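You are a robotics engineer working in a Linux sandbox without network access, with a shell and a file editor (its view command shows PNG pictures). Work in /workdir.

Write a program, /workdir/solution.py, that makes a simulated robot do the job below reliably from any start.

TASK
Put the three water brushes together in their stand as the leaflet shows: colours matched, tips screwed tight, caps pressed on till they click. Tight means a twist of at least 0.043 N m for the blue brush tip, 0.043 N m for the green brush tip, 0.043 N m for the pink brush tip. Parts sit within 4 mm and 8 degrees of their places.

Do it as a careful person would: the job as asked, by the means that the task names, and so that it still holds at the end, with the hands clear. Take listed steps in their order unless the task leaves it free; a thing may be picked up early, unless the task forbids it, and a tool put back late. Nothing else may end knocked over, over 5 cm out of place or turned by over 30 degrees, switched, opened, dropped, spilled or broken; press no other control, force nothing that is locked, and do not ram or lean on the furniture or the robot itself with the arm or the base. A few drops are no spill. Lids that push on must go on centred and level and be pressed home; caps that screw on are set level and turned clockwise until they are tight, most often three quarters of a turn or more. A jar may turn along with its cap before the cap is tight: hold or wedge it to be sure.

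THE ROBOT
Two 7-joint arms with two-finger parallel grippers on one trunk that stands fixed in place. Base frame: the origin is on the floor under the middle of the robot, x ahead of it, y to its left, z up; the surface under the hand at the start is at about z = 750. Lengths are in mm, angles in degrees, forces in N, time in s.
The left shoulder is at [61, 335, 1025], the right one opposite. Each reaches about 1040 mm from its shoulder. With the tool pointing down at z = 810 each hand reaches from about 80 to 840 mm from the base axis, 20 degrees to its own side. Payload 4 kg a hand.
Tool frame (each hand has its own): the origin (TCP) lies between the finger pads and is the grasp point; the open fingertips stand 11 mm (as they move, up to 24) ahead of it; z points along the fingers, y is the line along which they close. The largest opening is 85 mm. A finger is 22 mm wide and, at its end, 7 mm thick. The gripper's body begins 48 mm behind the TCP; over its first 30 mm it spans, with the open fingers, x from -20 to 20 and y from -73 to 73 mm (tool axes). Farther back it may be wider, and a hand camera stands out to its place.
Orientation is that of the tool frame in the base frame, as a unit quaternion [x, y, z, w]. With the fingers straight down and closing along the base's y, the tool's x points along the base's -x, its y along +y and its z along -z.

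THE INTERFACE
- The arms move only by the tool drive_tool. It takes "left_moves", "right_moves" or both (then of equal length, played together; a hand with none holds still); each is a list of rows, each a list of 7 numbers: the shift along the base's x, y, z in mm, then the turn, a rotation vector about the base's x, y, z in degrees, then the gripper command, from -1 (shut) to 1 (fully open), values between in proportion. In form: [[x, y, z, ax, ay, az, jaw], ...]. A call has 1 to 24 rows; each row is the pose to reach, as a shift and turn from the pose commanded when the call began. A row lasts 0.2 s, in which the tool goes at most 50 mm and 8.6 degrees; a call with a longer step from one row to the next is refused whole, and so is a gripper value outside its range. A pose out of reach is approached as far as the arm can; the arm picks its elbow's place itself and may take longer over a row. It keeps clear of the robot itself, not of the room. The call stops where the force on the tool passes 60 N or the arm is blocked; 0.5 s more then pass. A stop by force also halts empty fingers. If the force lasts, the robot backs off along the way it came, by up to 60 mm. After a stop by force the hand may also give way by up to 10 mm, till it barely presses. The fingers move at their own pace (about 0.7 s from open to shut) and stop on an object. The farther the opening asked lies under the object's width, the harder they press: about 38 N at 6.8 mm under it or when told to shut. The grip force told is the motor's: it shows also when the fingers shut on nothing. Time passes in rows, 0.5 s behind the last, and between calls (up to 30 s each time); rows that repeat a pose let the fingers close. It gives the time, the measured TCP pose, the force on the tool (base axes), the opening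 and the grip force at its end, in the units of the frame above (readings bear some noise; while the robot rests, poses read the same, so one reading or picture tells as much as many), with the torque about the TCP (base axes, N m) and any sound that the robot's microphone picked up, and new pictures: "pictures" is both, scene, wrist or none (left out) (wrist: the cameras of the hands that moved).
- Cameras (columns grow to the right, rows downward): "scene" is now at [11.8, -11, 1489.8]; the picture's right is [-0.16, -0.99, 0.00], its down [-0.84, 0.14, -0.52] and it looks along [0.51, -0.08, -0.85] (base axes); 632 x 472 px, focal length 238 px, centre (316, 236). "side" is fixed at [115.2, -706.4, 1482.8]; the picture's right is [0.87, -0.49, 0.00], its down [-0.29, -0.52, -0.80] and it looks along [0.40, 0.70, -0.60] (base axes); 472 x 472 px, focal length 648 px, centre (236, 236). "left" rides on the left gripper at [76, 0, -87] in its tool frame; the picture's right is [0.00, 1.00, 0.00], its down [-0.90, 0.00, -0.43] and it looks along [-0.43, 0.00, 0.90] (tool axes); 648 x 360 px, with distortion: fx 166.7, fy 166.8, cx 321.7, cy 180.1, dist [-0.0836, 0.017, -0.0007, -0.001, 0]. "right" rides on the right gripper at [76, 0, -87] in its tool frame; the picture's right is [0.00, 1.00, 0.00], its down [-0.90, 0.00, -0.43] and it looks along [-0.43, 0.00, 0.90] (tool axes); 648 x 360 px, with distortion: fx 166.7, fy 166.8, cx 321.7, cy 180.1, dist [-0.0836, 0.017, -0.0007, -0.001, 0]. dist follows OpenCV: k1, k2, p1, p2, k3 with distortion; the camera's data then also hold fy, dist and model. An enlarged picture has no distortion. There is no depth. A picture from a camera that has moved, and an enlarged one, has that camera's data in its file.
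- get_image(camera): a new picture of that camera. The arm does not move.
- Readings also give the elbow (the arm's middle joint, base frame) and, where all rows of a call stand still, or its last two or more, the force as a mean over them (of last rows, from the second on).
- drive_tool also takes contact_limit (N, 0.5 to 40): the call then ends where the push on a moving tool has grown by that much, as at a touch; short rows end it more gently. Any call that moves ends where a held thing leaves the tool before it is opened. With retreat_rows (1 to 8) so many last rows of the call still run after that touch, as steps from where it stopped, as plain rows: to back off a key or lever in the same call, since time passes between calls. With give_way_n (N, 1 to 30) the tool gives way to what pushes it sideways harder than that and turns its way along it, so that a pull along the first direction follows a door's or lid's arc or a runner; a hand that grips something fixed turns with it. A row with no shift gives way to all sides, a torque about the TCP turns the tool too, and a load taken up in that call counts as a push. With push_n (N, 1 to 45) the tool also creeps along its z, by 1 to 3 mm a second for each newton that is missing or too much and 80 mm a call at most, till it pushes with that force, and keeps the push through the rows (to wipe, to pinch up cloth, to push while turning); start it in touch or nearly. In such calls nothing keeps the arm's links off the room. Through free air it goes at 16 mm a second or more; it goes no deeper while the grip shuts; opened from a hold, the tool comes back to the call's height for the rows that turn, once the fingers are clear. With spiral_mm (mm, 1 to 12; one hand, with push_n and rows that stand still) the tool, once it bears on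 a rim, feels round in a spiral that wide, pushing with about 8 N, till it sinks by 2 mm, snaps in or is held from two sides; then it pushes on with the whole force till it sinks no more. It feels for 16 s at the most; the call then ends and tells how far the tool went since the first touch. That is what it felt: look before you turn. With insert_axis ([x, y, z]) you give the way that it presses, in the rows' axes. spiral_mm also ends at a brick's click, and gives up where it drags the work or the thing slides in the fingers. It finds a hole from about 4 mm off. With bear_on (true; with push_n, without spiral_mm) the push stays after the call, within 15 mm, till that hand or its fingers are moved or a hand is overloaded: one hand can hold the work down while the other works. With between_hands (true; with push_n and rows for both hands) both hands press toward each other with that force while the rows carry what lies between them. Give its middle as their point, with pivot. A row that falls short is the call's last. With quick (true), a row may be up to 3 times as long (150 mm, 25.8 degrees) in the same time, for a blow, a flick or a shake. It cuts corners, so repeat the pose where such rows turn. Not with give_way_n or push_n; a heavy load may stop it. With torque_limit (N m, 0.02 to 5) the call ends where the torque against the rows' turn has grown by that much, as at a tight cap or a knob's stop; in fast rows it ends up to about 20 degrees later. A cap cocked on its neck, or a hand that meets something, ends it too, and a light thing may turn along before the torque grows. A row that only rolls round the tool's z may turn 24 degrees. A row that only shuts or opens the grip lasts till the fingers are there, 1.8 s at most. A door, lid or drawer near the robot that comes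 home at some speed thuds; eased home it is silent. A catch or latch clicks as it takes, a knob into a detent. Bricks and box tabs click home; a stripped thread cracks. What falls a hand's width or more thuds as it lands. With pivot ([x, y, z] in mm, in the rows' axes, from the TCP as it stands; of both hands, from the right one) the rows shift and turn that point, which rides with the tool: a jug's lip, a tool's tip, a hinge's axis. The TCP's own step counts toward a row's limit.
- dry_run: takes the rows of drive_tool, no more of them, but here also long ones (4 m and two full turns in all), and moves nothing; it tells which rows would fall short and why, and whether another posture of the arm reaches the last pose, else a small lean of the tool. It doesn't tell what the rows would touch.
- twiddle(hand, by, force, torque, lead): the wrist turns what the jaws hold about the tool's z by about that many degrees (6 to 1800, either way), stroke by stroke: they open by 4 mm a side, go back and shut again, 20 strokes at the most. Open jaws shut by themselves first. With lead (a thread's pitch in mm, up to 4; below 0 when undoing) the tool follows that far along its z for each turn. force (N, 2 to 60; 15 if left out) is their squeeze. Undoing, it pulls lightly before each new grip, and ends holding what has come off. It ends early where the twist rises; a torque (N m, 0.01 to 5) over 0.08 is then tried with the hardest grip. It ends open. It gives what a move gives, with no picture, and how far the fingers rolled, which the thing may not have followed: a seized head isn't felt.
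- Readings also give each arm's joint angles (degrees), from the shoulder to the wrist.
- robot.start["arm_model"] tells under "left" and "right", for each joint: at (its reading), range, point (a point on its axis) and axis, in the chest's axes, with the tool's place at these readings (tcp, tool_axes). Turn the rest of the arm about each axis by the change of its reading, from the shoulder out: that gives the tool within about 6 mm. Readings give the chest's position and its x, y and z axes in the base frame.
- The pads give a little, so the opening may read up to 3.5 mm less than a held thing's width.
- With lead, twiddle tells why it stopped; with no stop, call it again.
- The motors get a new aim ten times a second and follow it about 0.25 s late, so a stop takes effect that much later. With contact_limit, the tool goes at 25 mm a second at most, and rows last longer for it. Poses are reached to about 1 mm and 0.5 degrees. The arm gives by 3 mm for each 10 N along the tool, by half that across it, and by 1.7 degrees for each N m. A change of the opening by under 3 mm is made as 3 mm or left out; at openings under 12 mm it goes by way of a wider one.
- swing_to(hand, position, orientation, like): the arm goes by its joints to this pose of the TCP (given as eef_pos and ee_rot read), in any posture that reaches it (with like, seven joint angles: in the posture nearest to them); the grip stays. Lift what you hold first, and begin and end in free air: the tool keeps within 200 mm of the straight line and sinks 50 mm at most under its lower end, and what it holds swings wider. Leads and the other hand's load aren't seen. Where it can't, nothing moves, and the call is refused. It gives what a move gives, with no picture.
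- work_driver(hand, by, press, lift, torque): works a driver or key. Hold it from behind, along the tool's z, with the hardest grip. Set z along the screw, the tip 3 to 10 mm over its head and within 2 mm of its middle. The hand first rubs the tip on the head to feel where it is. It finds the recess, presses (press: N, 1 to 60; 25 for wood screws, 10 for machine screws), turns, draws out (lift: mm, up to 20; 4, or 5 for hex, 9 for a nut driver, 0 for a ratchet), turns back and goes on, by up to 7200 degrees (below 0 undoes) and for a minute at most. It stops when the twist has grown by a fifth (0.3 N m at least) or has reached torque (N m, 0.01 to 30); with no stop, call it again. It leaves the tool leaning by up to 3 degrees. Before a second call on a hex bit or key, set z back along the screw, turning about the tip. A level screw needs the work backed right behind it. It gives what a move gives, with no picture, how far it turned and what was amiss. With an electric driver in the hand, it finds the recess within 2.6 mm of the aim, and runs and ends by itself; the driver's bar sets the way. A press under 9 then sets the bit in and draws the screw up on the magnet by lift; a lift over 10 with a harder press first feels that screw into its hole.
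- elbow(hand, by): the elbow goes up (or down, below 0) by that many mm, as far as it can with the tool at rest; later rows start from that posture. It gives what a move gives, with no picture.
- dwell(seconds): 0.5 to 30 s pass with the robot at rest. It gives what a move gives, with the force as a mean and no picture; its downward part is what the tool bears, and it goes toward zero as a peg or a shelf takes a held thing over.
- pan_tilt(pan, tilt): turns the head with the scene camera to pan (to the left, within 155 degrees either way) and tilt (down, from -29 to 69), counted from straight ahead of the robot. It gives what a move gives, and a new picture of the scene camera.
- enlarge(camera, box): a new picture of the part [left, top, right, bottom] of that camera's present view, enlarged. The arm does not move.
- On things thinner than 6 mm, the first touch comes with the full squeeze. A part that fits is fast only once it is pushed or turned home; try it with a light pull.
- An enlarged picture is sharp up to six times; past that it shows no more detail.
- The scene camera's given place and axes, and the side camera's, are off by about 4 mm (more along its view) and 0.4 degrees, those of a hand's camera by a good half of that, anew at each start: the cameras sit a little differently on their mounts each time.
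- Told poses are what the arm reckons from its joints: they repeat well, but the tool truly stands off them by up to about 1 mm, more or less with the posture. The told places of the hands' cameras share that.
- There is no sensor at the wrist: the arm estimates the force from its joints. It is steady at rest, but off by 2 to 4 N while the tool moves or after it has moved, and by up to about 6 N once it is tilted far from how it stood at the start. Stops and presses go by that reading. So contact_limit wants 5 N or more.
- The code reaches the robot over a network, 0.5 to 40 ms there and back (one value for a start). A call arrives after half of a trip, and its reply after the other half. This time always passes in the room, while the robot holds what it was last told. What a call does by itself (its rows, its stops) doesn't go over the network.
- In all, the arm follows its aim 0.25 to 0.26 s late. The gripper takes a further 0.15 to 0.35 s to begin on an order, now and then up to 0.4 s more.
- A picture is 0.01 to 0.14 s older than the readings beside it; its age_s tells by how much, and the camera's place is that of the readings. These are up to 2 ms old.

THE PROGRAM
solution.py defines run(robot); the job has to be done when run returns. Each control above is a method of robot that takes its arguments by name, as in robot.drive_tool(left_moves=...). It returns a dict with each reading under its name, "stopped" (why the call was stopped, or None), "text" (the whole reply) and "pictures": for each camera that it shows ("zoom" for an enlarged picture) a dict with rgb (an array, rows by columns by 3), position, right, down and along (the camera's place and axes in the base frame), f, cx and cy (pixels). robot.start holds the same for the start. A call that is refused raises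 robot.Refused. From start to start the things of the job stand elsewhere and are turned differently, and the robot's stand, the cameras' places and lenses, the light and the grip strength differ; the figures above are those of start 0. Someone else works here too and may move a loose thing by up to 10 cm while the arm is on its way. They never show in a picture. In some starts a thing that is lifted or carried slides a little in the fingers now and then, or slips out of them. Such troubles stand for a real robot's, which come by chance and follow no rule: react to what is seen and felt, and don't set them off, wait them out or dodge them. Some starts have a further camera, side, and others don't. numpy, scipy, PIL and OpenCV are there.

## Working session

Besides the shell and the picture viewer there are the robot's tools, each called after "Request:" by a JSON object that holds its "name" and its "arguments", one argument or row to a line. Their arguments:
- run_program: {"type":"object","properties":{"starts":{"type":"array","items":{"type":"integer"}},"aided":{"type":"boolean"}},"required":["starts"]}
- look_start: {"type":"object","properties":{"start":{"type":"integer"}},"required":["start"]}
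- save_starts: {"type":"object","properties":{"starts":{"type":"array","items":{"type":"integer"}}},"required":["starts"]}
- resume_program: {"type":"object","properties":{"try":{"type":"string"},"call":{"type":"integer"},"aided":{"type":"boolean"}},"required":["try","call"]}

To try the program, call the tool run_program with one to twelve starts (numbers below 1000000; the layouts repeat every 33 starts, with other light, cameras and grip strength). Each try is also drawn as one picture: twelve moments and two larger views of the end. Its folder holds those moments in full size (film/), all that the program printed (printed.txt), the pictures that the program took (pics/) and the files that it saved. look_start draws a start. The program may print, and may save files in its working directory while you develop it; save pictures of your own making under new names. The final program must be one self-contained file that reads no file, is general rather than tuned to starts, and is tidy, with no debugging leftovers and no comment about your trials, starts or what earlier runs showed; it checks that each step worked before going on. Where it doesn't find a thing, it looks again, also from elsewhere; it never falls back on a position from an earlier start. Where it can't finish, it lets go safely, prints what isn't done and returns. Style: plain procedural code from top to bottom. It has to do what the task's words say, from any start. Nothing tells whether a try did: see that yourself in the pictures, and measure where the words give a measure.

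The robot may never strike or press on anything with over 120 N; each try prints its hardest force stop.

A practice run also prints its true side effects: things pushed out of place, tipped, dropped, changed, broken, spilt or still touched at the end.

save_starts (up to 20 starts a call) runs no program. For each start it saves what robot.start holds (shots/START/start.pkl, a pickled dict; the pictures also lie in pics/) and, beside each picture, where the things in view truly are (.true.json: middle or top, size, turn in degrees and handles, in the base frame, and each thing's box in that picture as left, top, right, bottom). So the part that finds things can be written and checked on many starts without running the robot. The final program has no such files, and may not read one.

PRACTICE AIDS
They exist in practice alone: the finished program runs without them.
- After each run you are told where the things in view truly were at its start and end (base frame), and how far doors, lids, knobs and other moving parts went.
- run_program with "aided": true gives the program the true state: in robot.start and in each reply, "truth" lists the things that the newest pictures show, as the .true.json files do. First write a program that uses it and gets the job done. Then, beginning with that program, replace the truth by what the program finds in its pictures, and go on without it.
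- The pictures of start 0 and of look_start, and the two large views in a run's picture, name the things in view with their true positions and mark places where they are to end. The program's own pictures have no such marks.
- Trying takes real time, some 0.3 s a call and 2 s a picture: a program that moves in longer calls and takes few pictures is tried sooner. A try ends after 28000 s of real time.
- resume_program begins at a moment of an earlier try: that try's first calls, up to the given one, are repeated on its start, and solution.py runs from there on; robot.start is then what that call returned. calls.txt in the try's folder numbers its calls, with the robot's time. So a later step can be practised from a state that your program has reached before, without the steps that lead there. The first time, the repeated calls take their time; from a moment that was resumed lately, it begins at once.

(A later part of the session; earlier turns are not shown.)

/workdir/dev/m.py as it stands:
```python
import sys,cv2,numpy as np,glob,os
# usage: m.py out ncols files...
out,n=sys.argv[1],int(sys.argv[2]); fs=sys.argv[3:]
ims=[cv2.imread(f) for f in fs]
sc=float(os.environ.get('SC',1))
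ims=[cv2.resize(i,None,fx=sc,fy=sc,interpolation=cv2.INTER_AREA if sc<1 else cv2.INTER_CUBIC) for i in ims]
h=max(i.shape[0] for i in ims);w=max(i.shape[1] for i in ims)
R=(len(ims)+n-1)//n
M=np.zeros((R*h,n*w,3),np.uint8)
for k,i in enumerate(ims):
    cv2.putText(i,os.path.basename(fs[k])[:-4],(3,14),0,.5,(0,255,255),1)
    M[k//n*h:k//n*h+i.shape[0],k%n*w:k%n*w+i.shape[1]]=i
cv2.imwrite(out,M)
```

View /workdir/runs/042_start176/film.png

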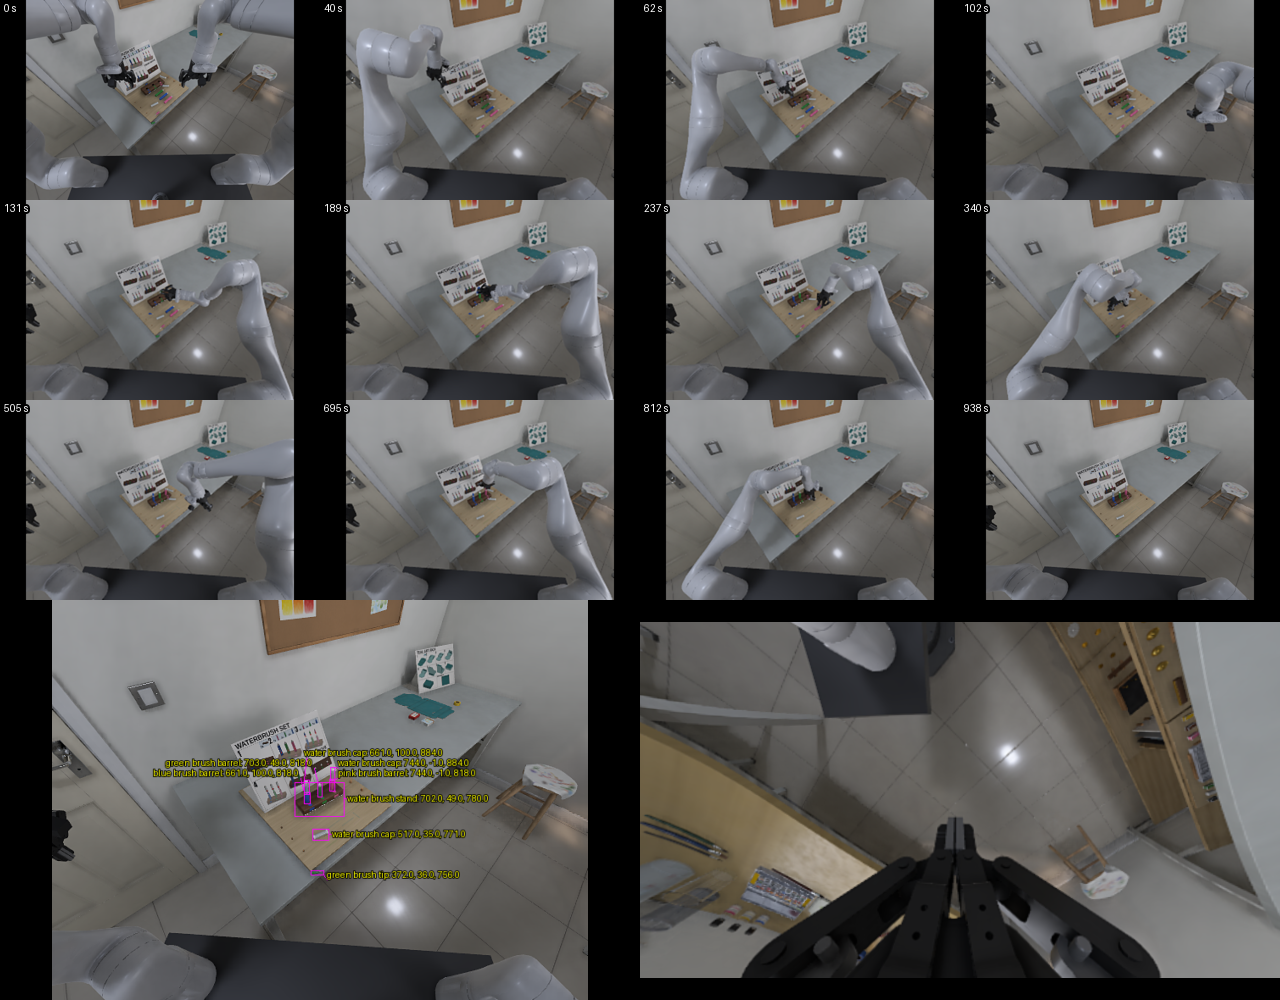

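```bash
cd /workdir; cp -r dev/src /tmp/src_042; ls runs/042_start176 runs/042_start176/pics | head -150; cat dev/src/70_plan.py
```

```text
runs/042_start176:
calls.txt
film
film.png
pics
printed.txt
solution.py

runs/042_start176/pics:
000_left.json
000_left.png
000_right.json
000_right.png
000_scene.json
000_scene.png
000_side.json
000_side.png
001_zoom.json
001_zoom.png
002_zoom.json
002_zoom.png
005_zoom.json
005_zoom.png
006_zoom.json
006_zoom.png
009_scene.json
009_scene.png
010_scene.json
010_scene.png
011_zoom.json
011_zoom.png
012_zoom.json
012_zoom.png
013_zoom.json
013_zoom.png
014_zoom.json
014_zoom.png
015_zoom.json
015_zoom.png
016_zoom.json
016_zoom.png
019_zoom.json
019_zoom.png
020_zoom.json
020_zoom.png
021_zoom.json
021_zoom.png
022_zoom.json
022_zoom.png
023_zoom.json
023_zoom.png
024_zoom.json
024_zoom.png
027_zoom.json
027_zoom.png
028_zoom.json
028_zoom.png
035_zoom.json
035_zoom.png
036_zoom.json
036_zoom.png
043_zoom.json
043_zoom.png
044_zoom.json
044_zoom.png
064_zoom.json
064_zoom.png
065_zoom.json
065_zoom.png
070_zoom.json
070_zoom.png
071_zoom.json
071_zoom.png
076_zoom.json
076_zoom.png
077_zoom.json
077_zoom.png
089_zoom.json
089_zoom.png
090_zoom.json
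090_zoom.png
106_zoom.json
106_zoom.png
107_zoom.json
107_zoom.png
108_zoom.json
108_zoom.png
112_zoom.json
112_zoom.png
113_zoom.json
113_zoom.png
116_zoom.json
116_zoom.png
117_zoom.json
117_zoom.png
121_zoom.json
121_zoom.png
122_zoom.json
122_zoom.png
127_zoom.json
127_zoom.png
128_zoom.json
128_zoom.png
134_zoom.json
134_zoom.png
135_zoom.json
135_zoom.png
148_zoom.json
148_zoom.png
149_zoom.json
149_zoom.png
150_zoom.json
150_zoom.png
154_zoom.json
154_zoom.png
155_zoom.json
155_zoom.png
158_zoom.json
158_zoom.png
159_zoom.json
159_zoom.png
163_zoom.json
163_zoom.png
164_zoom.json
164_zoom.png
168_zoom.json
168_zoom.png
169_zoom.json
169_zoom.png
175_zoom.json
175_zoom.png
176_zoom.json
176_zoom.png
190_zoom.json
190_zoom.png
191_zoom.json
191_zoom.png
192_zoom.json
192_zoom.png
197_zoom.json
197_zoom.png
198_zoom.json
198_zoom.png
199_zoom.json
199_zoom.png
200_zoom.json
200_zoom.png
201_zoom.json
201_zoom.png
202_zoom.json


# ---------------------------------------------------------------- planning grips and placings
# A grip takes a part across its axis. Its tilt leans the hand toward the part's upper end, so that the
# hand points as far below the level once the part stands upright. Its bite is how far the pads pass the axis.
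# A firm grip is good for setting a part on; a makeshift one only for getting it out of a tight place.

GRIP_SPOTS = {"barrel": (60, 52, 68, 75), "tip": (9, 12, 7), "cap": (32, 24, 40, 48, 16)}
SPARE_SPOTS = {"barrel": (40, 25, 10), "tip": (1, -4), "cap": (56, 5)}
FIRM = {"tilts": (0, 10, 20, 30, 40, 50), "rolls": (0, 8, -8, 15, -15), "flips": (1, -1), "bite": 3.0, "spare spots": False}
MAKESHIFT = {"tilts": (0, 15, -15, 30, -30, 45, -45), "rolls": (0, 5, -5, 10, -10, 17, -17, 23, -23), "flips": (1, -1),
             "bite": 1.0, "spare spots": True}
HOVER, LETTING_GO = 50.0, 11.0


def working_balls(opening):
    """The hand for work near things: tight at the fingertips, with more to spare farther back."""
    balls = hand_balls(opening, True)
    balls[:, 2] += FINGER_END - finger_end(opening)
    balls[:, 3] += np.clip(-balls[:, 2] / 20, 0, 4)
    return balls


def hand_gap(p, R, balls, solids):
    return clearance(p[:, None] + balls[:, :3] @ R.transpose(0, 2, 1), balls[:, 3], solids)


def grip_pose(part, tilt, roll, flip, spot, bite):
    """Tool poses for arrays of grips, and the side of the part from which the pads come."""
    axis = part["R"][:, 2]
    faces = np.r_[part["R"].T[:2], -part["R"].T[:2]]
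    top = faces[faces[:, 2].argmax()] if part["kind"] == "barrel" else frame(axis, UP + 1e-6 * EX)[:, 0]
    top = turn(axis, roll) @ top
    sin, cos = np.sin(np.radians(tilt)), np.cos(np.radians(tilt))
    R = frame(-cos[:, None] * top - sin[:, None] * axis, flip[:, None] * axis)
    x = np.clip(11 - np.maximum(bite, 1) / (2 * np.abs(sin) + 1e-6), 0, 11)
    pinch = np.c_[flip * np.sign(sin) * x, 0 * x, FINGER_END - (bite - (11 - x) * np.abs(sin)) / cos]
    return part["p"] + spot[:, None] * axis - np.einsum("nij,nj->ni", R, pinch), R, top


def deepest_bites(job, part, ways, balls, least):
    """For arrays of tilt, roll, flip and spot: the deepest bite that leaves the fingertips room, or -inf."""
    balls, solids, found = balls[balls[:, 2] > 0], room_solids(job, part), np.full(ways.shape[1], -np.inf)
    for bite in (8, 7, 6, 5, 4.5, 4, 3.5, 3, 2.5, 2, 1.5, 1):
        left = np.flatnonzero(np.isinf(found) & (bite >= least) & ((ways[0] == 0) | (bite > 2)))
        if len(left):
            p, R, _ = grip_pose(part, *ways[:, left], np.full(len(left), bite))
            found[left[hand_gap(p, R, balls, solids) > np.clip(bite - 1.8, 0.4, 1.7)]] = bite
    return found


def grips(job, part, style):
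    """For each way to turn the hand, the best grip that leaves it room; the best first."""
    kind, found, solids = part["kind"], {}, standing_solids(job, part)
    spots = GRIP_SPOTS[kind] + SPARE_SPOTS[kind] * style["spare spots"]
    for play, play_cost in ((6.5, 0), (4, 8), (2, 24)):
        balls = working_balls(WIDTHS[kind] + 2 * play)
        ways = combinations(style["tilts"], (0,) if kind == "barrel" else style["rolls"], style["flips"], spots)
        bite = deepest_bites(job, part, ways, balls, style["bite"])
        (tilt, roll, flip, spot), bite = ways[:, np.isfinite(bite)], bite[np.isfinite(bite)]
        p, R, top = grip_pose(part, tilt, roll, flip, spot, bite)
        gap = np.minimum(hand_gap(p, R, balls, solids), hand_gap(p + 8 * top, R, balls, solids))
        gap = np.minimum(gap, hand_gap(p, R, balls[balls[:, 2] < 0], floor_solids(job)))
        cost = (play_cost + 0.5 * np.abs(tilt - 30) + np.abs(roll) + 25 * (flip < 0) + 0.5 * np.abs(spot - spots[0])
                + 6 * np.maximum(5.5 - bite, 0) + 20 * np.maximum(2 - bite, 0) + 7 * np.maximum(4 - gap, 0))
        for failed_p, failed_R in job["fumbled"]:
            cost += 40 * (norm(p - failed_p) < 15) * (angle_between(R[:, :, 2], failed_R[:, 2]) < 12)
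        for i in np.flatnonzero(gap > 0.4):
            key = tilt[i], roll[i], flip[i]
            if key not in found or cost[i] < found[key]["cost"]:
                found[key] = {"p": p[i], "R": R[i], "near": p[i] + 8 * top[i], "opening": WIDTHS[kind] + 2 * play,
                              "tilt": tilt[i], "roll": roll[i], "flip": flip[i], "spot": spot[i], "bite": bite[i],
                              "grip_p": (part["p"] - p[i]) @ R[i], "grip_R": R[i].T @ part["R"], "cost": cost[i]}
    return sorted(found.values(), key=lambda grip: grip["cost"])


def approaches(job, hand, p, R, rise, opening):
    """Postures at p + rise from which the tool can go straight to p: (which pose, posture, cost)."""
    arm = job["arm"][hand]
    p, R = np.reshape(p, (-1, 3)), np.reshape(R, (-1, 3, 3))
    which, q = postures(arm, p + rise, R)
    if not len(q):
        return which, q, np.zeros(0)
    low, reached = follow(arm, q, p[which], R[which])
    reached &= free_room(job, hand, low, np.array([[0, 0, -255, 42.0]]), alone=True) > 8
    reached &= free_room(job, hand, q, hand_balls(opening), alone=True) > 4
    cost = np.maximum(awkwardness(arm, q), awkwardness(arm, low)) + 2 * np.maximum(joint_travel(q, low) - 20, 0)
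    return which[reached], q[reached], cost[reached]


def clear_height(job):
    """A height at which a part passes over all that stands in the stand, even if it has slid down in the fingers."""
    return max([upper_end(part)[2] for part in in_stand(job)] + [job["stand"]["p"][2] + 5]) + 25


def seat(job, kind, brush):
    """The pose in which a part rests on its brush, and how far over that it begins to enter."""
    stand, barrel = job["stand"], placed(job, "barrel", brush)
    if kind == "barrel":
        return stand["p"] + stand["R"] @ SOCKETS[brush] - SOCKET_DEPTH * UP, stand["R"], SOCKET_DEPTH
    p = barrel["p"] + SEATS[kind] * barrel["R"][:, 2]
    return p, barrel["R"], (upper_end(placed(job, "tip" if kind == "cap" else "barrel", brush)) - p)[2]


def goal_on(job, kind, brush):
    """All the poses in which a part may be set on its brush."""
    p, R, entry = seat(job, kind, brush)
    R = R @ turn(UP, np.arange(0, 360, 90 if kind == "barrel" else 15))
    return {"p": np.tile(p, (len(R), 1)), "R": R, "cost": np.zeros(len(R)), "entry": entry, "rise": clear_height(job) - p[2]}


def goal_aside(job, part, pitches=(0,)):
    """Poses in which a part may be laid on the board, with room all round it; a pitched one touches with one end first."""
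    x, y, direction = combinations(range(40, 260, 20), range(-160, 170, 20), range(0, 360, 30))
    centres = job["board"]["p"] + np.c_[x, y, 0 * x + WIDTHS[part["kind"]] / 2] @ job["board"]["R"].T
    axes = heading(direction)
    line = centres[:, None] + np.linspace(-0.5, 0.5, 5)[:, None] * length(part) * axes[:, None]
    tall = [solid for one in in_stand(job) for solid in part_solids(one)] + [leaflet_solid(job)]
    cost = (3 * np.maximum(50 - clearance(line, 0, standing_solids(job, part)), 0) + 0.05 * norm(centres - part["p"])
            + np.maximum(110 - norm(((centres - job["stand"]["p"]) @ job["stand"]["R"] * [1, 0.5, 0])), 0)
            + np.maximum(80 - clearance(line, 0, tall), 0) + 0.1 * angle_between(axes, -centres * [1, 1, 0]))
    best = np.concatenate([np.flatnonzero(direction == one)[np.argsort(cost[direction == one])[:2]] for one in set(direction)])
    best, pitch = np.repeat(best, len(pitches)), np.tile(pitches, len(best))
    R = frame(axes[best], UP) @ turn(EY, pitch)
    p = centres[best] + (np.abs(R[:, 2:, 2]) * UP - R[:, :, 2]) * length(part) / 2
    return {"p": p, "R": R, "cost": cost[best] + 8 * np.abs(pitch), "entry": None, "rise": 50.0}


def tool_at(goal, part, grip_p, grip_R):
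    """Tool poses that bring a held part to a goal's poses; one that is laid down keeps the pads level with each other."""
    R = goal["R"]
    if goal["entry"] is None:
        grip_R = frame(grip_R[:, 2], -UP)
    elif part["kind"] != "barrel":
        grip_R = frame(grip_R[:, 2], EY)
    R = R @ grip_R.T
    return goal["p"] - R @ grip_p, R


def head_view_cost(job, part, p, R, grip_p, grip_R):
    """Cost of tool poses in which the head's camera can't add to what the hand's camera sees of a held part."""
    eyes = np.einsum("nij,ni->nj", R, job["cameras"]["scene"]["p"] - p)
    seen = shares_in_sight(eyes, axis_points(part | {"p": grip_p, "R": grip_R}), hand_balls(WIDTHS[part["kind"]], True))
    return 40 * (1 - np.minimum(2 * seen, 1) * np.minimum(angle_between(eyes - grip_p, HAND_CAMERA - grip_p) / 45, 1))


def placings(job, hand, part, grip, goal, least_gap):
    """Postures over a goal from which the hand can lower a part to it: (postures, their costs)."""
    grip_p, grip_R = grip["grip_p"], grip["grip_R"]
    p, R = tool_at(goal, part, grip_p, grip_R)
    width, solids = WIDTHS[part["kind"]], standing_solids(job, part)
    balls = np.r_[working_balls(width), working_balls(width + LETTING_GO)]
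    gap = hand_gap(p, R, balls, solids)
    free = (gap > least_gap) & (hand_gap(p, R, balls[balls[:, 2] < -20], floor_solids(job)) > 1)
    p, R, cost = p[free], R[free], goal["cost"][free] + 5 * np.maximum(4 - gap[free], 0)
    cost = cost + 2 * np.maximum(15 - hand_gap(p, R, balls[balls[:, 2] < -10], solids), 0)
    if goal["entry"] is not None and len(p):
        cost = cost + head_view_cost(job, part, p + (goal["entry"] + 6) * UP, R, grip_p, grip_R)
    which, q, posture_cost = approaches(job, hand, p, R, goal["rise"] * UP, width)
    return q, cost[which] + posture_cost


def plan_pick(job, part, goal, style=FIRM, enough=0.0):
    """The best hand, grip and posture to take a part and bring it to a goal, or None."""
    best, known = {"total": np.inf}, {}
    for grip in grips(job, part, style):
        if grip["cost"] > best["total"] - 70 or best["total"] < enough:
            break
        for hand in HANDS:
            _, q, cost = approaches(job, hand, grip["p"], grip["R"], grip["near"] - grip["p"] + HOVER * UP, grip["opening"])
            if not len(q):
                continue
            key = hand, grip["tilt"], grip["flip"], grip["spot"]
            if key not in known:
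                known[key] = placings(job, hand, part, grip, goal, 1.0)
            ends, end_cost = known[key]
            if len(ends):
                total = (grip["cost"] + cost + 0.15 * effort(q, joints(job, hand)) + 40 * job["misfits"][hand, name_of(part)]
                         + (end_cost + 0.4 * effort(q[:, None], ends)).min(1))
                if total.min() < best["total"]:
                    best = grip | {"hand": hand, "q": q[total.argmin()], "total": total.min()}
    return best | {"goal": goal, "style": style} if "hand" in best else None


def revised_grip(job, part, plan):
    """The best grip that is much like the planned one, for the part as it is now seen; or None."""
    hand, style = plan["hand"], plan["style"]
    alike = {"tilts": [tilt for tilt in style["tilts"] if abs(tilt - plan["tilt"]) <= 15], "flips": [plan["flip"]],
             "rolls": [roll for roll in style["rolls"] if abs(roll - plan["roll"]) <= 10]}
    for grip in sorted(grips(job, part, style | alike), key=lambda grip: grip["cost"] + norm(rotvec(grip["R"] @ plan["R"].T))):
        q, reached = follow(job["arm"][hand], joints(job, hand), grip["p"], grip["R"], 8)
        if reached[0] and len(placings(job, hand, part, grip, plan["goal"], 0.4)[0]):
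            return grip
    return None


def side_solids(job, part):
    """What a lying part, and the fingers beside it, can run into."""
    on_table = floor_height(job, middle(part)) < job["board"]["p"][2] - 1
    return standing_solids(job, part) + floor_solids(job)[1:] * int(on_table)


def roomier_places(job, part, shifts):
    """Those shifts that a lying part can make and that give the hand more room at it, each with its gain."""
    kind, solids, shifts = part["kind"], side_solids(job, part), np.r_[[0 * UP], shifts]
    p, R, _ = grip_pose(part, *combinations((0, 20, -20), (0, 10, -10), (1,), GRIP_SPOTS[kind][:2], (3,)))
    room = np.array([np.minimum(hand_gap(p + shift, R, working_balls(WIDTHS[kind] + 8), solids), 4).mean() for shift in shifts])
    line = part["p"] + np.linspace(5, 2 * BODY_MIDDLES[kind] - 5, 8)[:, None] * part["R"][:, 2]
    gaps = clearance(line + np.linspace(0, 1, 16)[:, None, None, None] * shifts[:, None], WIDTHS[kind] / 2, solids)
    keep = (gaps.min(0) > min(gaps[0, 0], 2) - 1) & (room > room[0] + 0.5)
    x, y, _ = ((middle(part) + shifts - job["board"]["p"]) @ job["board"]["R"]).T
    keep &= (x > np.minimum(x[0], 12 - TABLE_RIM)) & (np.abs(y) < max(abs(y[0]), BOARD_WIDTH / 2 + 70))
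    return list(zip(shifts[keep], 12 * (room - room[0])[keep]))


def rolls(job, part):
    """Ways to roll a round part sideways under the shut fingertips."""
    axis, radius = unit(part["R"][:, 2] * [1, 1, 0] + 1e-6), WIDTHS[part["kind"]] / 2
    side, balls, solids, ways = np.cross(UP, axis), working_balls(0.0), room_solids(job, part), []
    spots = {"barrel": (), "tip": (8,), "cap": (30, 16, 44)}[part["kind"]]
    for shift, gain in roomier_places(job, part, np.outer([15, -15, 11, -11, 7, -7, 4, -4], side)):
        for slant, lean, spin, spot in itertools.product((0, 15, 30, -15), (0, 15, -15, 30, -30), (0, 180), spots):
            out, sole = turn(np.cross(UP, shift), slant) @ UP, turn(np.cross(UP, shift), slant) @ unit(shift)
            R = turn(sole, lean) @ frame(-out, sole) @ turn(UP, spin)
            touch = part["p"] + spot * part["R"][:, 2] + radius * out
            p = touch + (7.5 - norm(shift)) * sole - R @ [0, -7 * np.sign(np.round(out @ R[:, 1], 3)), FINGER_END]
            stroke = shift + norm(shift) * sole
            path = p + np.r_[[15 * out], np.linspace(0, 1, 5)[:, None] * stroke]
            gap = min(hand_gap(path, np.tile(R, (6, 1, 1)), balls, solids).min(), 2.4)
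            if gap > 0:
                cost = 0.5 * abs(slant) + 0.5 * abs(lean) + abs(spot - spots[0]) - 12 * gap - gain - 40
                ways.append({"cost": cost, "p": p, "R": R, "out": out, "stroke": stroke, "shift": shift, "rolls": True})
    return ways


def pushes(job, part):
    """Ways to push a part along by one of its ends with the shut fingers."""
    kind, axis = part["kind"], unit(part["R"][:, 2] * [1, 1, 0] + 1e-6)
    side, balls, solids, ways = np.cross(UP, axis), working_balls(0.0), room_solids(job, part), []
    far, angle = combinations((30, -30, 55, -55, 85, -85, 120, -120, 160, -160), (0, 4, -4, 8, -8, 13, -13))
    steerable = BODY_MIDDLES[kind] * np.abs(np.tan(np.radians(angle))) < WIDTHS[kind] / 2 - 2
    places = [(shift, gain - 0.15 * norm(shift) - 45 * (kind == "tip" and shift @ axis < 0))
              for shift, gain in roomier_places(job, part, (far[:, None] * (turn(UP, angle) @ axis))[steerable])]
    tilt, roll, spin, lead = combinations((0, 15, -15, 30, -30), (0, 15, -15), (0, 90, 180, 270), range(-9, 10, 3))
    R, wide = turn(axis, roll) @ turn(side, tilt) @ frame(-UP, axis) @ turn(UP, spin), np.where(spin % 180, 11, 7)
    spots = (balls[:, :3] - FINGER_END * UP) @ R.transpose(0, 2, 1)
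    lows = spots[..., 2] - balls[:, 3]
    for shift, gain in sorted(places, key=lambda place: -place[1])[:12]:
        way, end = (axis, part["p"]) if shift @ axis > 0 else (-axis, upper_end(part))
        back = np.where(lows < lows.min(1, keepdims=True) + WIDTHS[kind], spots @ way + balls[:, 3], 0).max(1) + 5
        start = end - back[:, None] * way + lead[:, None] * side - FINGER_END * R[:, :, 2]
        start[:, 2] += floor_height(job, end + 3 * UP) + 2.5 - lows.min(1) - end[2]
        off_middle = np.abs(lead + BODY_MIDDLES[kind] * (shift @ side) / (shift @ way))
        left, gap = np.flatnonzero(np.abs(lead) < wide), np.full(len(R), 2.4)
        for step in [12 * UP, *np.linspace(0, 1, 9)[:, None] * (shift + 5 * way)]:
            gap[left] = np.minimum(gap[left], hand_gap(start[left] + step, R[left], balls, solids))
            left = left[gap[left] > 0.5]
        cost = (0.4 * np.abs(tilt) + 0.5 * np.abs(roll) + 2 * off_middle + 30 * (off_middle > wide - 2.5)
                - 2 * wide - 12 * gap - gain)
        ways += [{"cost": cost[i], "p": start[i], "R": R[i], "out": UP, "stroke": shift + 5 * way, "shift": shift, "rolls": False}
                 for i in left[np.argsort(cost[left])[:60]]]
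    return ways


def plan_shove(job, part):
    """How to roll or push a part to a roomier place, unlike what has been tried where it lies; or None."""
    tried = [(shift, R) for place, shift, R in job["shoved"] if norm(place - middle(part)) < 4]
    ways = rolls(job, part) + pushes(job, part)
    for way in ways:
        way["cost"] += sum((angle_between(shift, way["shift"]) < 20) * (30 + 40 * (angle_between(R[:, 2], way["R"][:, 2]) < 8))
                           for shift, R in tried)
    for way in sorted(ways, key=lambda way: way["cost"])[:400]:
        for hand in nearer_first(job, middle(part)):
            _, q, cost = approaches(job, hand, way["p"], way["R"], HOVER * UP, 30.0)
            reached = follow(job["arm"][hand], q, way["p"] + way["stroke"], way["R"], 8)[1] if len(q) else []
            if any(reached):
                return way | {"hand": hand, "q": q[reached][cost[reached].argmin()], "opening": 30.0}
    return None


def finished_job(job, kind):
    """The job as it will be while parts of this kind are set on: all earlier ones are in their places."""
    later = job | {"parts": [part for part in job["parts"] if KINDS.index(part["kind"]) >= KINDS.index(kind) or part["brush"]]}
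    for earlier in KINDS[:KINDS.index(kind)]:
        for brush in COLOURS:
            if placed(later, earlier, brush) is None:
                p, R, _ = seat(later, earlier, brush)
                later["parts"].append(thing(earlier, p, R, brush, "done", brush))
    return later
```

```bash
cd /workdir && cat dev/src/80_work.py | sed -n 1,296p; cut -c1-170 runs/042_start176/calls.txt | sed -n 270,420p | grep -v "^$" | cut -c1-110 | awk 'NR%1==0' | head -0
```

```text
# ---------------------------------------------------------------- taking and letting go

SQUEEZE = 4.0


def holds(job, hand, kind):
    return -SQUEEZE + 1.0 < job["now"][hand + "_width"] - WIDTHS[kind] < 3.0


def note_grip(job, hand, part):
    p, R = tool_pose(job, hand)
    part["grip_p"], part["grip_R"] = (part["p"] - p) @ R, R.T @ part["R"]


def second_look(job, part, plan, picture):
    """Takes the planned hand to over a loose part and measures the part from there; returns the job as seen there."""
    hand, kind = plan["hand"], part["kind"]
    park(job, OTHER[hand])
    set_jaw(job, hand, plan["opening"])
    travel(job, hand, plan["q"])
    pictures = [look(job, hand, [part["p"], upper_end(part)], 22)]
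    if not check_stand(job, pictures):
        raise Setback("the stand has been moved")
    first = part["match"]
    second = best_guess(job | {"parts": all_but(job, [part])}, [part.copy()], pictures, 4.0, 3)["match"]
    local = fit_around(job, part, trusted([picture], 1.0) + pictures)
    if second < 0.8 * LEAST_MATCH[kind] or part["match"] < 0.85 * min(first, second):
        raise Setback("the %s has moved" % name_of(part))
    return local


def take(job, part, plan, picture):
    """Picks a part up as planned."""
    hand, kind = plan["hand"], part["kind"]
    grip = revised_grip(second_look(job, part, plan, picture), part, plan)
    job["fumbled"].append(((grip or plan)["p"], (grip or plan)["R"]))
    if grip is None:
        raise Setback("the fingers have no room at the %s" % name_of(part))
    if grip["opening"] != plan["opening"]:
        set_jaw(job, hand, grip["opening"])
    go(job, hand, grip["near"] + 30 * UP, grip["R"])
    go(job, hand, grip["near"], step=5, contact_limit=10)
    down = unit(grip["p"] - grip["near"])
    drive(job, hand, grip["p"] + (grip["bite"] < 3) * down, step=1.5, contact_limit=6)
    if (grip["p"] - tool_pose(job, hand)[0]) @ down > max(grip["bite"] - 2, 1.5):
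        raise Setback("the fingers met something over the %s" % name_of(part))
    set_jaw(job, hand, WIDTHS[kind] - SQUEEZE)
    if not holds(job, hand, kind):
        raise Setback("the fingers missed the %s" % name_of(part))
    note_grip(job, hand, part)
    axis = part["grip_R"][:, 2]
    part["grip_R"] = frame(axis * [1, 0, 1], np.cross(EY, axis))
    part["grip_p"] = part["grip_p"] * [1, 0, 1]
    part["state"], job["held"][hand] = "held", part
    go(job, hand, job["aim"][hand][0] + 8 * UP, step=4)
    go(job, hand, job["aim"][hand][0] + HOVER * UP)
    job["fumbled"].pop()
    return hand


def carry(job, hand, goal):
    """Takes what a hand holds to over a goal."""
    part = job["held"][hand]
    park(job, OTHER[hand])
    q, cost = placings(job, hand, part, part, goal, -1.0)
    if not len(q):
        raise Setback("the %s can't be set down as it is held" % name_of(part))
    travel(job, hand, *q[np.argsort(cost + 0.4 * effort(joints(job, hand), q))[:5]])
    if not holds(job, hand, part["kind"]):
        raise Setback("the %s slipped out of the fingers" % name_of(part))


def let_go(job, hand, rise, state="loose", brush=None):
    part = job["held"].pop(hand)
    part["state"], part["brush"] = state, brush
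    set_jaw(job, hand, WIDTHS[part["kind"]] + LETTING_GO)
    go(job, hand, job["aim"][hand][0] + rise * UP, step=15)


def lay_aside(job, hand):
    """Lays what a hand holds on a free place of the board."""
    goal = goal_aside(job, job["held"][hand], (0, 12, -12))
    carry(job, hand, goal)
    drive(job, hand, job["aim"][hand][0] - (goal["rise"] + 3) * UP, step=3, contact_limit=6)
    let_go(job, hand, goal["rise"])


def shove(job, part, plan, picture):
    """Rolls or pushes a part to a roomier place as planned, and looks for it there."""
    hand, planned = plan["hand"], middle(part)
    job["shoved"].append((planned, plan["shift"], plan["R"]))
    second_look(job, part, plan, picture)
    set_jaw(job, hand, 0.0)
    p = plan["p"] + (middle(part) - planned) * [1, 1, 0]
    go(job, hand, p + 20 * plan["out"], plan["R"], step=8, contact_limit=10)
    drive(job, hand, p - 3 * plan["rolls"] * plan["out"], step=2, contact_limit=6)
    if (tool_pose(job, hand)[0] - p) @ plan["out"] > 4 + 2 * plan["rolls"]:
        raise Setback("the fingers met something at the %s" % name_of(part))
    if plan["rolls"]:
        drive(job, hand, job["aim"][hand][0] + plan["stroke"], step=2.5, push_n=7, insert_axis=(-plan["out"]).tolist())
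        job["aim"][hand] = tool_pose(job, hand)
        drive(job, hand, job["aim"][hand][0] + 12 * plan["out"], step=3)
    else:
        drive(job, hand, p + plan["stroke"], step=4, contact_limit=8)
        go(job, hand, job["aim"][hand][0] - 3 * unit(plan["stroke"]))
    drive(job, hand, job["aim"][hand][0] + HOVER * UP, step=10)
    job["parts"] = all_but(job, [part])
    search_around(job, middle(part) + plan["shift"] / 2, 50 + norm(plan["shift"]) / 2)


def fumbles_at(job, part):
    """How often the fingers have failed to lift a part from where it lies."""
    return sum(norm(p - middle(part)) < 30 + length(part) / 2 for p, _ in job["fumbled"])


def move_aside(job, part, picture, or_neighbour=True):
    """Lifts a part out of a tight place, or else shoves it out, or else moves its nearest neighbour."""
    grip = plan_pick(job, part, goal_aside(job, part), MAKESHIFT)
    if grip is None or fumbles_at(job, part) > 1:
        gaps = [(clearance(axis_points(part), 0, part_solids(one)), i) for i, one in enumerate(loose(job)) if one is not part]
        gap, nearest = min(gaps, default=(80, None))
        plan = None if gap < 25 and or_neighbour else plan_shove(job, part)
        if plan is not None:
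            return shove(job, part, plan, picture)
        if gap < 50 and or_neighbour:
            neighbour = loose(job)[nearest]
            return move_aside(job, neighbour, examine(job, neighbour), False)
    if grip is None:
        raise Setback("the fingers can't get at the %s" % name_of(part))
    lay_aside(job, take(job, part, grip, picture))


# ---------------------------------------------------------------- setting parts on

SEATED_WITHIN = {"barrel": 4.0, "tip": 1.9, "cap": 5.0}
SETTING_FORCE = {"barrel": 8.0, "tip": 5.0, "cap": 6.0}


def brush_leeway(job, brush, pictures):
    """A brush may lean a little in its socket; a fit begins with it upright, under the place where its top was seen."""
    barrel = placed(job, "barrel", brush)
    foot, R = barrel["p"], upright(barrel["R"][:, 2])
    under = np.r_[upper_end(barrel)[:2], job["stand"]["p"][2] - SOCKET_DEPTH]
    for part in in_stand(job, brush):
        part["p"], part["R"] = under + R @ (part["p"] - foot), R @ part["R"]
    return leeway(in_stand(job, brush), pictures, barrel["p"] + 15 * UP, np.eye(3), [1.2, 1.2, 0.6], [0.8, 0.8, 1.5])


def watch(job, hand, brush, witness=False):
    """Pictures of a held part and its seat, by the hand's camera, the head's, and that of a witnessing other hand."""
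    part = job["held"][hand]
    p, _, entry = seat(job, part["kind"], brush)
    points = [part["p"], upper_end(part), p + entry * UP, p + (entry - 40 * (part["kind"] != "barrel")) * UP]
    pictures = [look(job, name, points, 45 if part["kind"] == "barrel" else 22) for name in [hand, "scene"] + witness * [OTHER[hand]]]
    return pictures[:2] + trusted(pictures[2:], 1.5)


def head_sees(job, part):
    eye = job["cameras"]["scene"]["p"]
    return shares_in_sight([eye], axis_points(part), robot_balls(job, eye))[0] > 0


def bring_witness(job, hand):
    """Takes the other hand to where its camera sees from the side what this one holds; tells whether it got there."""
    part, side = job["held"][hand], tool_pose(job, hand)[1][:, 1]
    p, R, rays, cost = viewing_poses(job, part["p"], 280, (40, 60), range(0, 360, 30), part)
    seen = shares_in_sight(p + R @ HAND_CAMERA, axis_points(part), robot_balls(job, job["cameras"]["scene"]["p"]))
    cost = cost + 150 * (1 - seen) + 150 * (1 - np.abs(rays @ side))
    with contextlib.suppress(Setback):
        travel(job, OTHER[hand], best_posture(job, OTHER[hand], p, R, np.where(seen > 0, cost, 999), 45))
        return True
    return False


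def held_leeway(job, hand, part, pictures):
    at, axes = tool_pose(job, hand)
    return leeway([part], pictures, at + 18 * axes[:, 2], axes, [1.2, 0.4, 1.2], [1.5, 3, 1.5])


def follow_slide(job, hand, pictures, target):
    """Looks along its own axis for a held part that may have slid in the fingers."""
    part = job["held"][hand]
    others, slides = job | {"parts": all_but(job, [part])}, np.arange(-5, 30, 5)
    guesses = [part | {"p": part["p"] - slide * part["R"][:, 2]} for slide in slides]
    scores = [likelihood(others, [held_leeway(job, hand, guess, pictures), target], 4.0) for guess in guesses]
    part.update(guesses[np.argmax(scores - 0.003 * np.abs(slides))])


def measure(job, hand, brush, pictures, earlier=(), reach=3.0):
    """Learns from pictures how a part sits in the fingers and where its seat is; tells whether that is in sight."""
    part = job["held"][hand]
    if part["kind"] == "barrel":
        target = fixture_leeway(job, job["stand"], [*earlier, *pictures], 1.5, 0.5)
    else:
        target = brush_leeway(job, brush, [*earlier, *pictures])
    if not earlier:
        follow_slide(job, hand, pictures, target)
    found = fit(job, [held_leeway(job, hand, part, pictures), target], reach)["found"]
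    if part["match"] < 0.6:
        if earlier:
            follow_slide(job, hand, pictures, target)
        found = fit(job, [held_leeway(job, hand, part, pictures), target], 6.0, 8, 2.5)["found"]
    note_grip(job, hand, part)
    if part["match"] < 0.3:
        raise Setback("the %s is not seen in the fingers" % name_of(part))
    base = target["things"][0]
    in_sight = points_in_sight(base, found) > 15
    if in_sight and base["match"] < 0.25:
        raise Setback("the %s is not where it was" % name_of(base))
    return in_sight


def pose_over(job, hand, brush, height):
    """The tool pose that has the held part upright, and square if it's a barrel, so high over its seat."""
    part = job["held"][hand]
    p, R, _ = seat(job, part["kind"], brush)
    swing = upright(part["R"][:, 2])
    if part["kind"] == "barrel":
        swing = turn(UP, (bearing(R[:, 0]) - bearing(swing @ part["R"][:, 0]) + 45) % 90 - 45) @ swing
    axes = swing @ tool_pose(job, hand)[1]
    return p + height * UP - axes @ part["grip_p"], axes


def step_aside(job, hand):
    """Moves the hand sideways and back where there is room, so that its camera sees past the fingers."""
    arm, (p, R) = job["arm"][hand], job["aim"][hand]
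    side, back = unit(R[:, 1] * [1, 1, 0]), -unit(R[:, 2] * [1, 1, 0])
    places = np.array([p + way * far * side + 0.6 * far * back + 5 * UP for far in (55, 35) for way in (1, -1)])
    q, reached = follow(arm, np.tile(joints(job, hand), (4, 1)), places, np.tile(R, (4, 1, 1)))
    for place, posture in zip(places[reached], q[reached]):
        if free_room(job, hand, between(joints(job, hand), posture, 6)[1:], tool_balls(job, hand)).min() > 4:
            return go(job, hand, place)


def set_on(job, hand, brush):
    """Sets what a hand holds on its brush, or into its socket, and lets go of it."""
    part = job["held"][hand]
    kind, witness = part["kind"], False
    for _ in range(3):
        goal = goal_on(job, kind, brush)
        carry(job, hand, goal)
        step_aside(job, hand)
        earlier = watch(job, hand, brush)
        if check_stand(job, earlier[:1]):
            break
    else:
        raise Setback("the stand does not stay in its place")
    measure(job, hand, brush, earlier, reach=5.0)
    go(job, hand, *pose_over(job, hand, brush, goal["rise"]))
    for attempt, nudge in enumerate([0 * EX, 0 * EX, 1.8 * EX, -1.8 * EX, 1.8 * EY, -1.8 * EY]):
        go(job, hand, *pose_over(job, hand, brush, goal["entry"] + 7), step=8)
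        if not witness and (attempt == 1 or not attempt and not head_sees(job, part)):
            witness = bring_witness(job, hand)
        if not measure(job, hand, brush, watch(job, hand, brush, witness), earlier):
            raise Setback("the place of the %s is out of sight" % name_of(part))
        p, R = pose_over(job, hand, brush, goal["entry"] + 4)
        go(job, hand, p + nudge, R, step=2)
        drive(job, hand, p + nudge - (goal["entry"] + 7) * UP, step=1.5 if kind == "tip" else 3,
              contact_limit=SETTING_FORCE[kind] + attempt)
        measure(job, hand, brush, watch(job, hand, brush, witness), earlier)
        if (part["p"] - seat(job, kind, brush)[0])[2] < SEATED_WITHIN[kind]:
            park(job, OTHER[hand])
            part["p"], part["R"], _ = seat(job, kind, brush)
            return let_go(job, hand, goal["rise"], "set", brush)
    job["misfits"][hand, name_of(part)] += 1
    raise Setback("the %s does not go into its place" % name_of(part))


# ---------------------------------------------------------------- making parts fast

TIGHT, THREAD_PITCH = 0.08, 1.0
FAR_LEAN, HALF_STROKE = 30.0, 35.0


def check_brush(job, hand, brush, least=0.3):
    """Measures a brush in a hand's camera and the head's, and checks that its last part is on it."""
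    parts = sorted(in_stand(job, brush), key=lambda part: KINDS.index(part["kind"]))
    pictures = [look(job, name, [parts[0]["p"] + 40 * UP, upper_end(parts[-1])], 25) for name in (hand, "scene")]
    fit(job, [brush_leeway(job, brush, pictures)], 4.0)
    if parts[-1]["match"] < least:
        job["parts"] = all_but(job, parts[-1:])
        raise Setback("the %s is not in its place" % name_of(parts[-1]))


def look_on_brush(job, kind, brush):
    """Looks whether a part whose place isn't known sits on its brush, and if so counts it as set."""
    hand = bring_camera(job, seat(job, "barrel", brush)[0] + 90 * UP, 190)
    check_stand(job)
    p, R, _ = seat(job, kind, brush)
    job["parts"].append(thing(kind, p, R, None if kind == "cap" else brush, "set", brush))
    with contextlib.suppress(Setback):
        check_brush(job, hand, brush, 0.55)
```

```bash
cd /workdir && cut -c1-70 runs/042_start176/calls.txt | sed -n 300,420p | tr '\n' '|' | sed 's/  */ /g'
```

```text
300 549.1 s drive_tool|301 552.0 s drive_tool|302 553.1 s drive_tool|303 556.8 s drive_tool|304 558.9 s drive_tool|305 561.8 s drive_tool|306 562.9 s drive_tool|307 566.0 s drive_tool|308 567.1 s drive_tool|309 570.1 s drive_tool|310 571.3 s drive_tool|311 574.2 s drive_tool|312 575.5 s drive_tool|313 578.6 s drive_tool|314 579.7 s drive_tool|315 582.7 s drive_tool|316 583.9 s drive_tool|317 586.8 s drive_tool|318 587.9 s drive_tool|319 590.8 s drive_tool|320 592.1 s drive_tool|321 595.8 s drive_tool|322 596.9 s drive_tool|323 600.6 s drive_tool|324 601.9 s drive_tool|325 604.8 s drive_tool|326 606.0 s drive_tool|327 608.9 s drive_tool|328 610.2 s drive_tool|329 613.1 s drive_tool|330 614.2 s drive_tool|331 617.2 s drive_tool|332 618.4 s drive_tool|333 621.3 s drive_tool|334 622.4 s drive_tool|335 625.3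 s drive_tool|336 626.4 s drive_tool|337 630.1 s drive_tool|338 632.0 s drive_tool|339 634.9 s drive_tool|340 636.2 s drive_tool|341 639.1 s drive_tool|342 640.2 s drive_tool|343 643.2 s drive_tool|344 644.5 s drive_tool|345 648.1 s drive_tool|346 650.0 s drive_tool|347 653.0 s drive_tool|348 654.3 s drive_tool|349 657.9 s drive_tool|350 659.8 s drive_tool|351 662.7 s drive_tool|352 664.0 s drive_tool|353 667.7 s drive_tool|354 669.6 s drive_tool|355 672.7 s drive_tool|356 674.0 s drive_tool|357 676.9 s drive_tool|358 678.0 s drive_tool|359 680.9 s drive_tool|360 682.1 s drive_tool|361 685.6 s drive_tool|362 686.8 s drive_tool|363 689.8 s drive_tool|364 691.4 s drive_tool|365 695.1 s drive_tool|366 696.2 s drive_tool|367 699.3 s drive_tool|368 700.4 s drive_tool|369 703.3 s drive_tool|370 704.6 s drive_tool|371 706.6 s drive_tool|372 708.1 s drive_tool|373 709.8 s drive_tool|374 709.8 s enlarge|375 710.1 s enlarge|376 710.1 s enlarge|377 710.7 s enlarge|378 710.7 s enlarge|379 713.6 s swing_to|380 713.6 s enlarge|381 713.6 s enlarge|382 718.2 s swing_to|383 720.6 s swing_to|384 721.8 s drive_tool|385 727.9 s swing_to|386 730.9 s swing_to|387 730.9 s enlarge|388 731.0 s enlarge|389 732.3 s drive_tool|390 734.2 s drive_tool|391 735.9 s drive_tool|392 737.2 s drive_tool|393 738.7 s dwell|394 739.9 s drive_tool|395 741.8 s drive_tool|396 744.5 s swing_to|397 744.6 s enlarge|398 744.6 s enlarge|399 746.6 s drive_tool|400 749.7 s swing_to|401 749.7 s enlarge|402 749.7 s enlarge|403 751.6 s dwell|404 753.5 s drive_tool|405 756.8 s swing_to|406 756.8 s enlarge|407 756.9 s enlarge|408 759.3 s dwell|409 761.4 s drive_tool|410 762.6 s swing_to|411 762.6 s enlarge|412 762.7 s enlarge|413 765.2 s dwell|414 767.2 s drive_tool|415 768.5 s swing_to|416 768.5 s enlarge|417 768.5 s enlarge|418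 771.0 s dwell|419 773.1 s drive_tool|420 774.4 s swing_to|
```

```bash
cd /workdir && P=runs/042_start176/pics; ls $P | sed -n '/37[0-9]_/,/42[0-9]_/p' | grep png | tr '\n' ' '; python3 dev/m.py dev/o.png 3 $P/380_zoom.png $P/381_zoom.png $P/387_zoom.png $P/397_zoom.png $P/401_zoom.png $P/406_zoom.png
```

```text
[ WARN:0@0.008] global loadsave.cpp:275 findDecoder imread_('runs/042_start176/pics/380_zoom.png'): can't open/read file: check file path/integrity
[ WARN:0@0.008] global loadsave.cpp:275 findDecoder imread_('runs/042_start176/pics/381_zoom.png'): can't open/read file: check file path/integrity
[ WARN:0@0.008] global loadsave.cpp:275 findDecoder imread_('runs/042_start176/pics/387_zoom.png'): can't open/read file: check file path/integrity
[ WARN:0@0.008] global loadsave.cpp:275 findDecoder imread_('runs/042_start176/pics/397_zoom.png'): can't open/read file: check file path/integrity
[ WARN:0@0.008] global loadsave.cpp:275 findDecoder imread_('runs/042_start176/pics/401_zoom.png'): can't open/read file: check file path/integrity
[ WARN:0@0.008] global loadsave.cpp:275 findDecoder imread_('runs/042_start176/pics/406_zoom.png'): can't open/read file: check file path/integrity
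Traceback (most recent call last):
  File "/workdir/dev/m.py", line 6, in <module>
    ims=[cv2.resize(i,None,fx=sc,fy=sc,interpolation=cv2.INTER_AREA if sc<1 else cv2.INTER_CUBIC) for i in ims]
         ~~~~~~~~~~^^^^^^^^^^^^^^^^^^^^^^^^^^^^^^^^^^^^^^^^^^^^^^^^^^^^^^^^^^^^^^^^^^^^^^^^^^^^^^
cv2.error: OpenCV(4.12.0) /io/opencv/modules/imgproc/src/resize.cpp:4208: error: (-215:Assertion failed) !ssize.empty() in function 'resize'
```

View /workdir/dev/o.png

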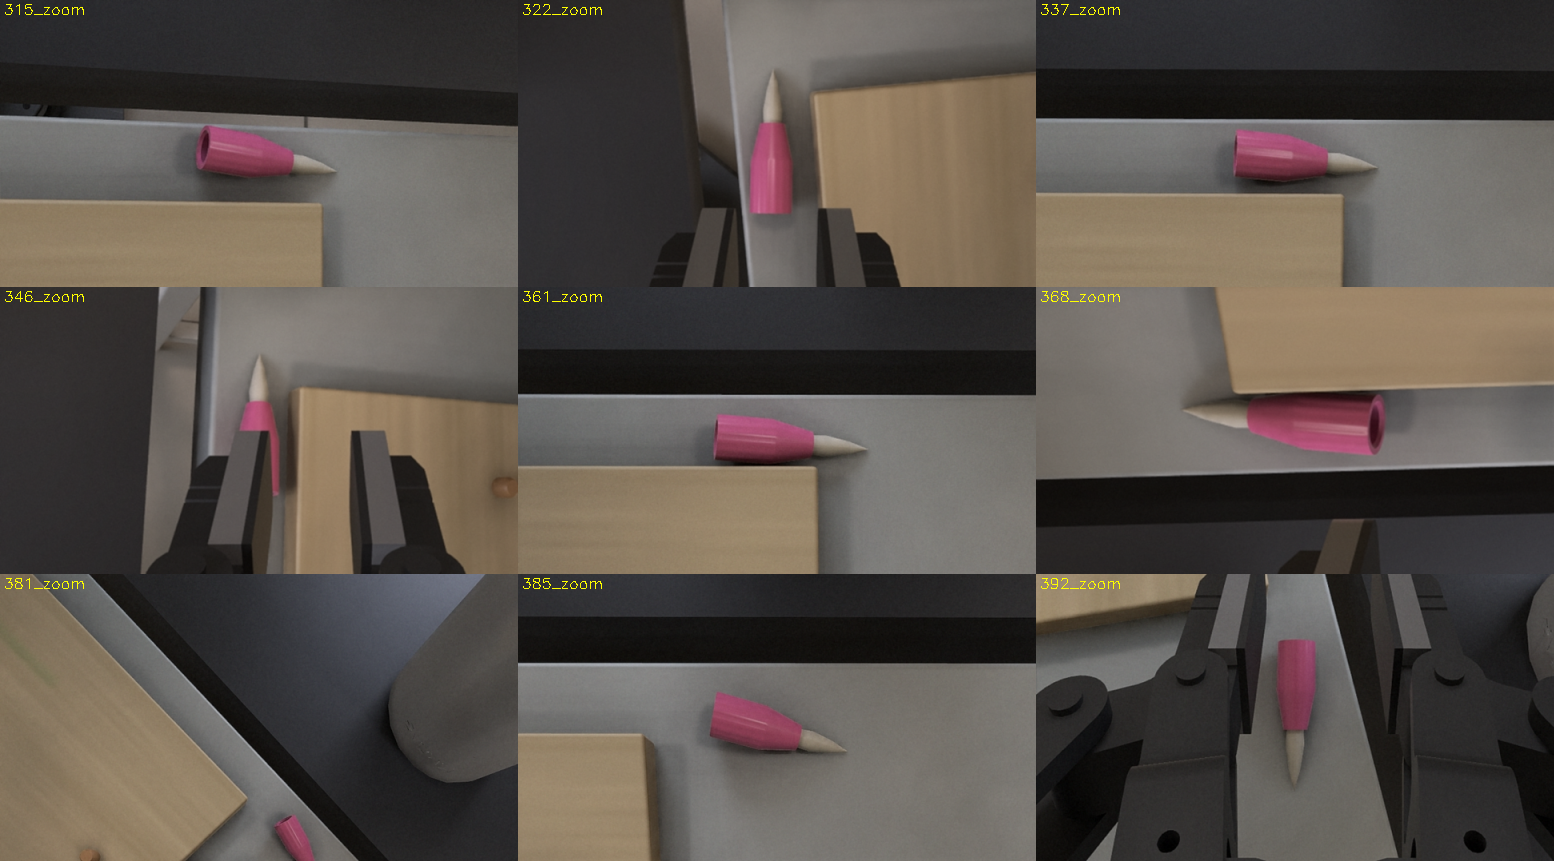

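```bash
cd /workdir && P=runs/042_start176/pics; ls $P | grep png | tail -70 | tr '\n' ' '; ls runs/042_start176/film; ls -d runs/*start11 runs/*start44 runs/*start77 runs/*start110 runs/*start143
```

```text
315_zoom.png 316_zoom.png 317_zoom.png 320_zoom.png 321_zoom.png 325_zoom.png 326_zoom.png 333_zoom.png 334_zoom.png 335_zoom.png 336_zoom.png 419_zoom.png 420_zoom.png 421_zoom.png 422_zoom.png 423_zoom.png 425_zoom.png 426_zoom.png 432_zoom.png 433_zoom.png 443_zoom.png 444_zoom.png 447_zoom.png 448_zoom.png 452_zoom.png 453_zoom.png 457_zoom.png 458_zoom.png 462_zoom.png 463_zoom.png 468_zoom.png 469_zoom.png 473_zoom.png 474_zoom.png 478_zoom.png 479_zoom.png 483_zoom.png 484_zoom.png 489_zoom.png 490_zoom.png 502_zoom.png 503_zoom.png 504_zoom.png 507_zoom.png 508_zoom.png 511_zoom.png 512_zoom.png 519_zoom.png 520_zoom.png 521_zoom.png 522_zoom.png 529_zoom.png 530_zoom.png 535_zoom.png 536_zoom.png 543_zoom.png 544_zoom.png 556_zoom.png 557_zoom.png 558_zoom.png 561_zoom.png 562_zoom.png 565_zoom.png 566_zoom.png 573_zoom.png 574_zoom.png 575_zoom.png 576_zoom.png 582_zoom.png 583_zoom.png 00_0s.png
01_40s.png
02_62s.png
03_102s.png
04_131s.png
05_189s.png
06_237s.png
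07_340s.png
08_505s.png
09_695s.png
10_812s.png
11_938s.png
runs/006_start11
runs/018_start11
runs/024_start11
runs/025_start11
runs/026_start11
runs/027_start11
runs/028_start11
runs/029_start11
runs/030_start11
runs/031_start44
runs/034_start77
runs/040_start110
runs/041_start143
```

```bash
cd /workdir && P=runs/042_start176/pics; python3 dev/m.py dev/o.png 3 $P/425_zoom.png $P/426_zoom.png $P/432_zoom.png $P/443_zoom.png $P/447_zoom.png $P/452_zoom.png $P/453_zoom.png $P/457_zoom.png $P/483_zoom.png
```

```text
(no output)
```

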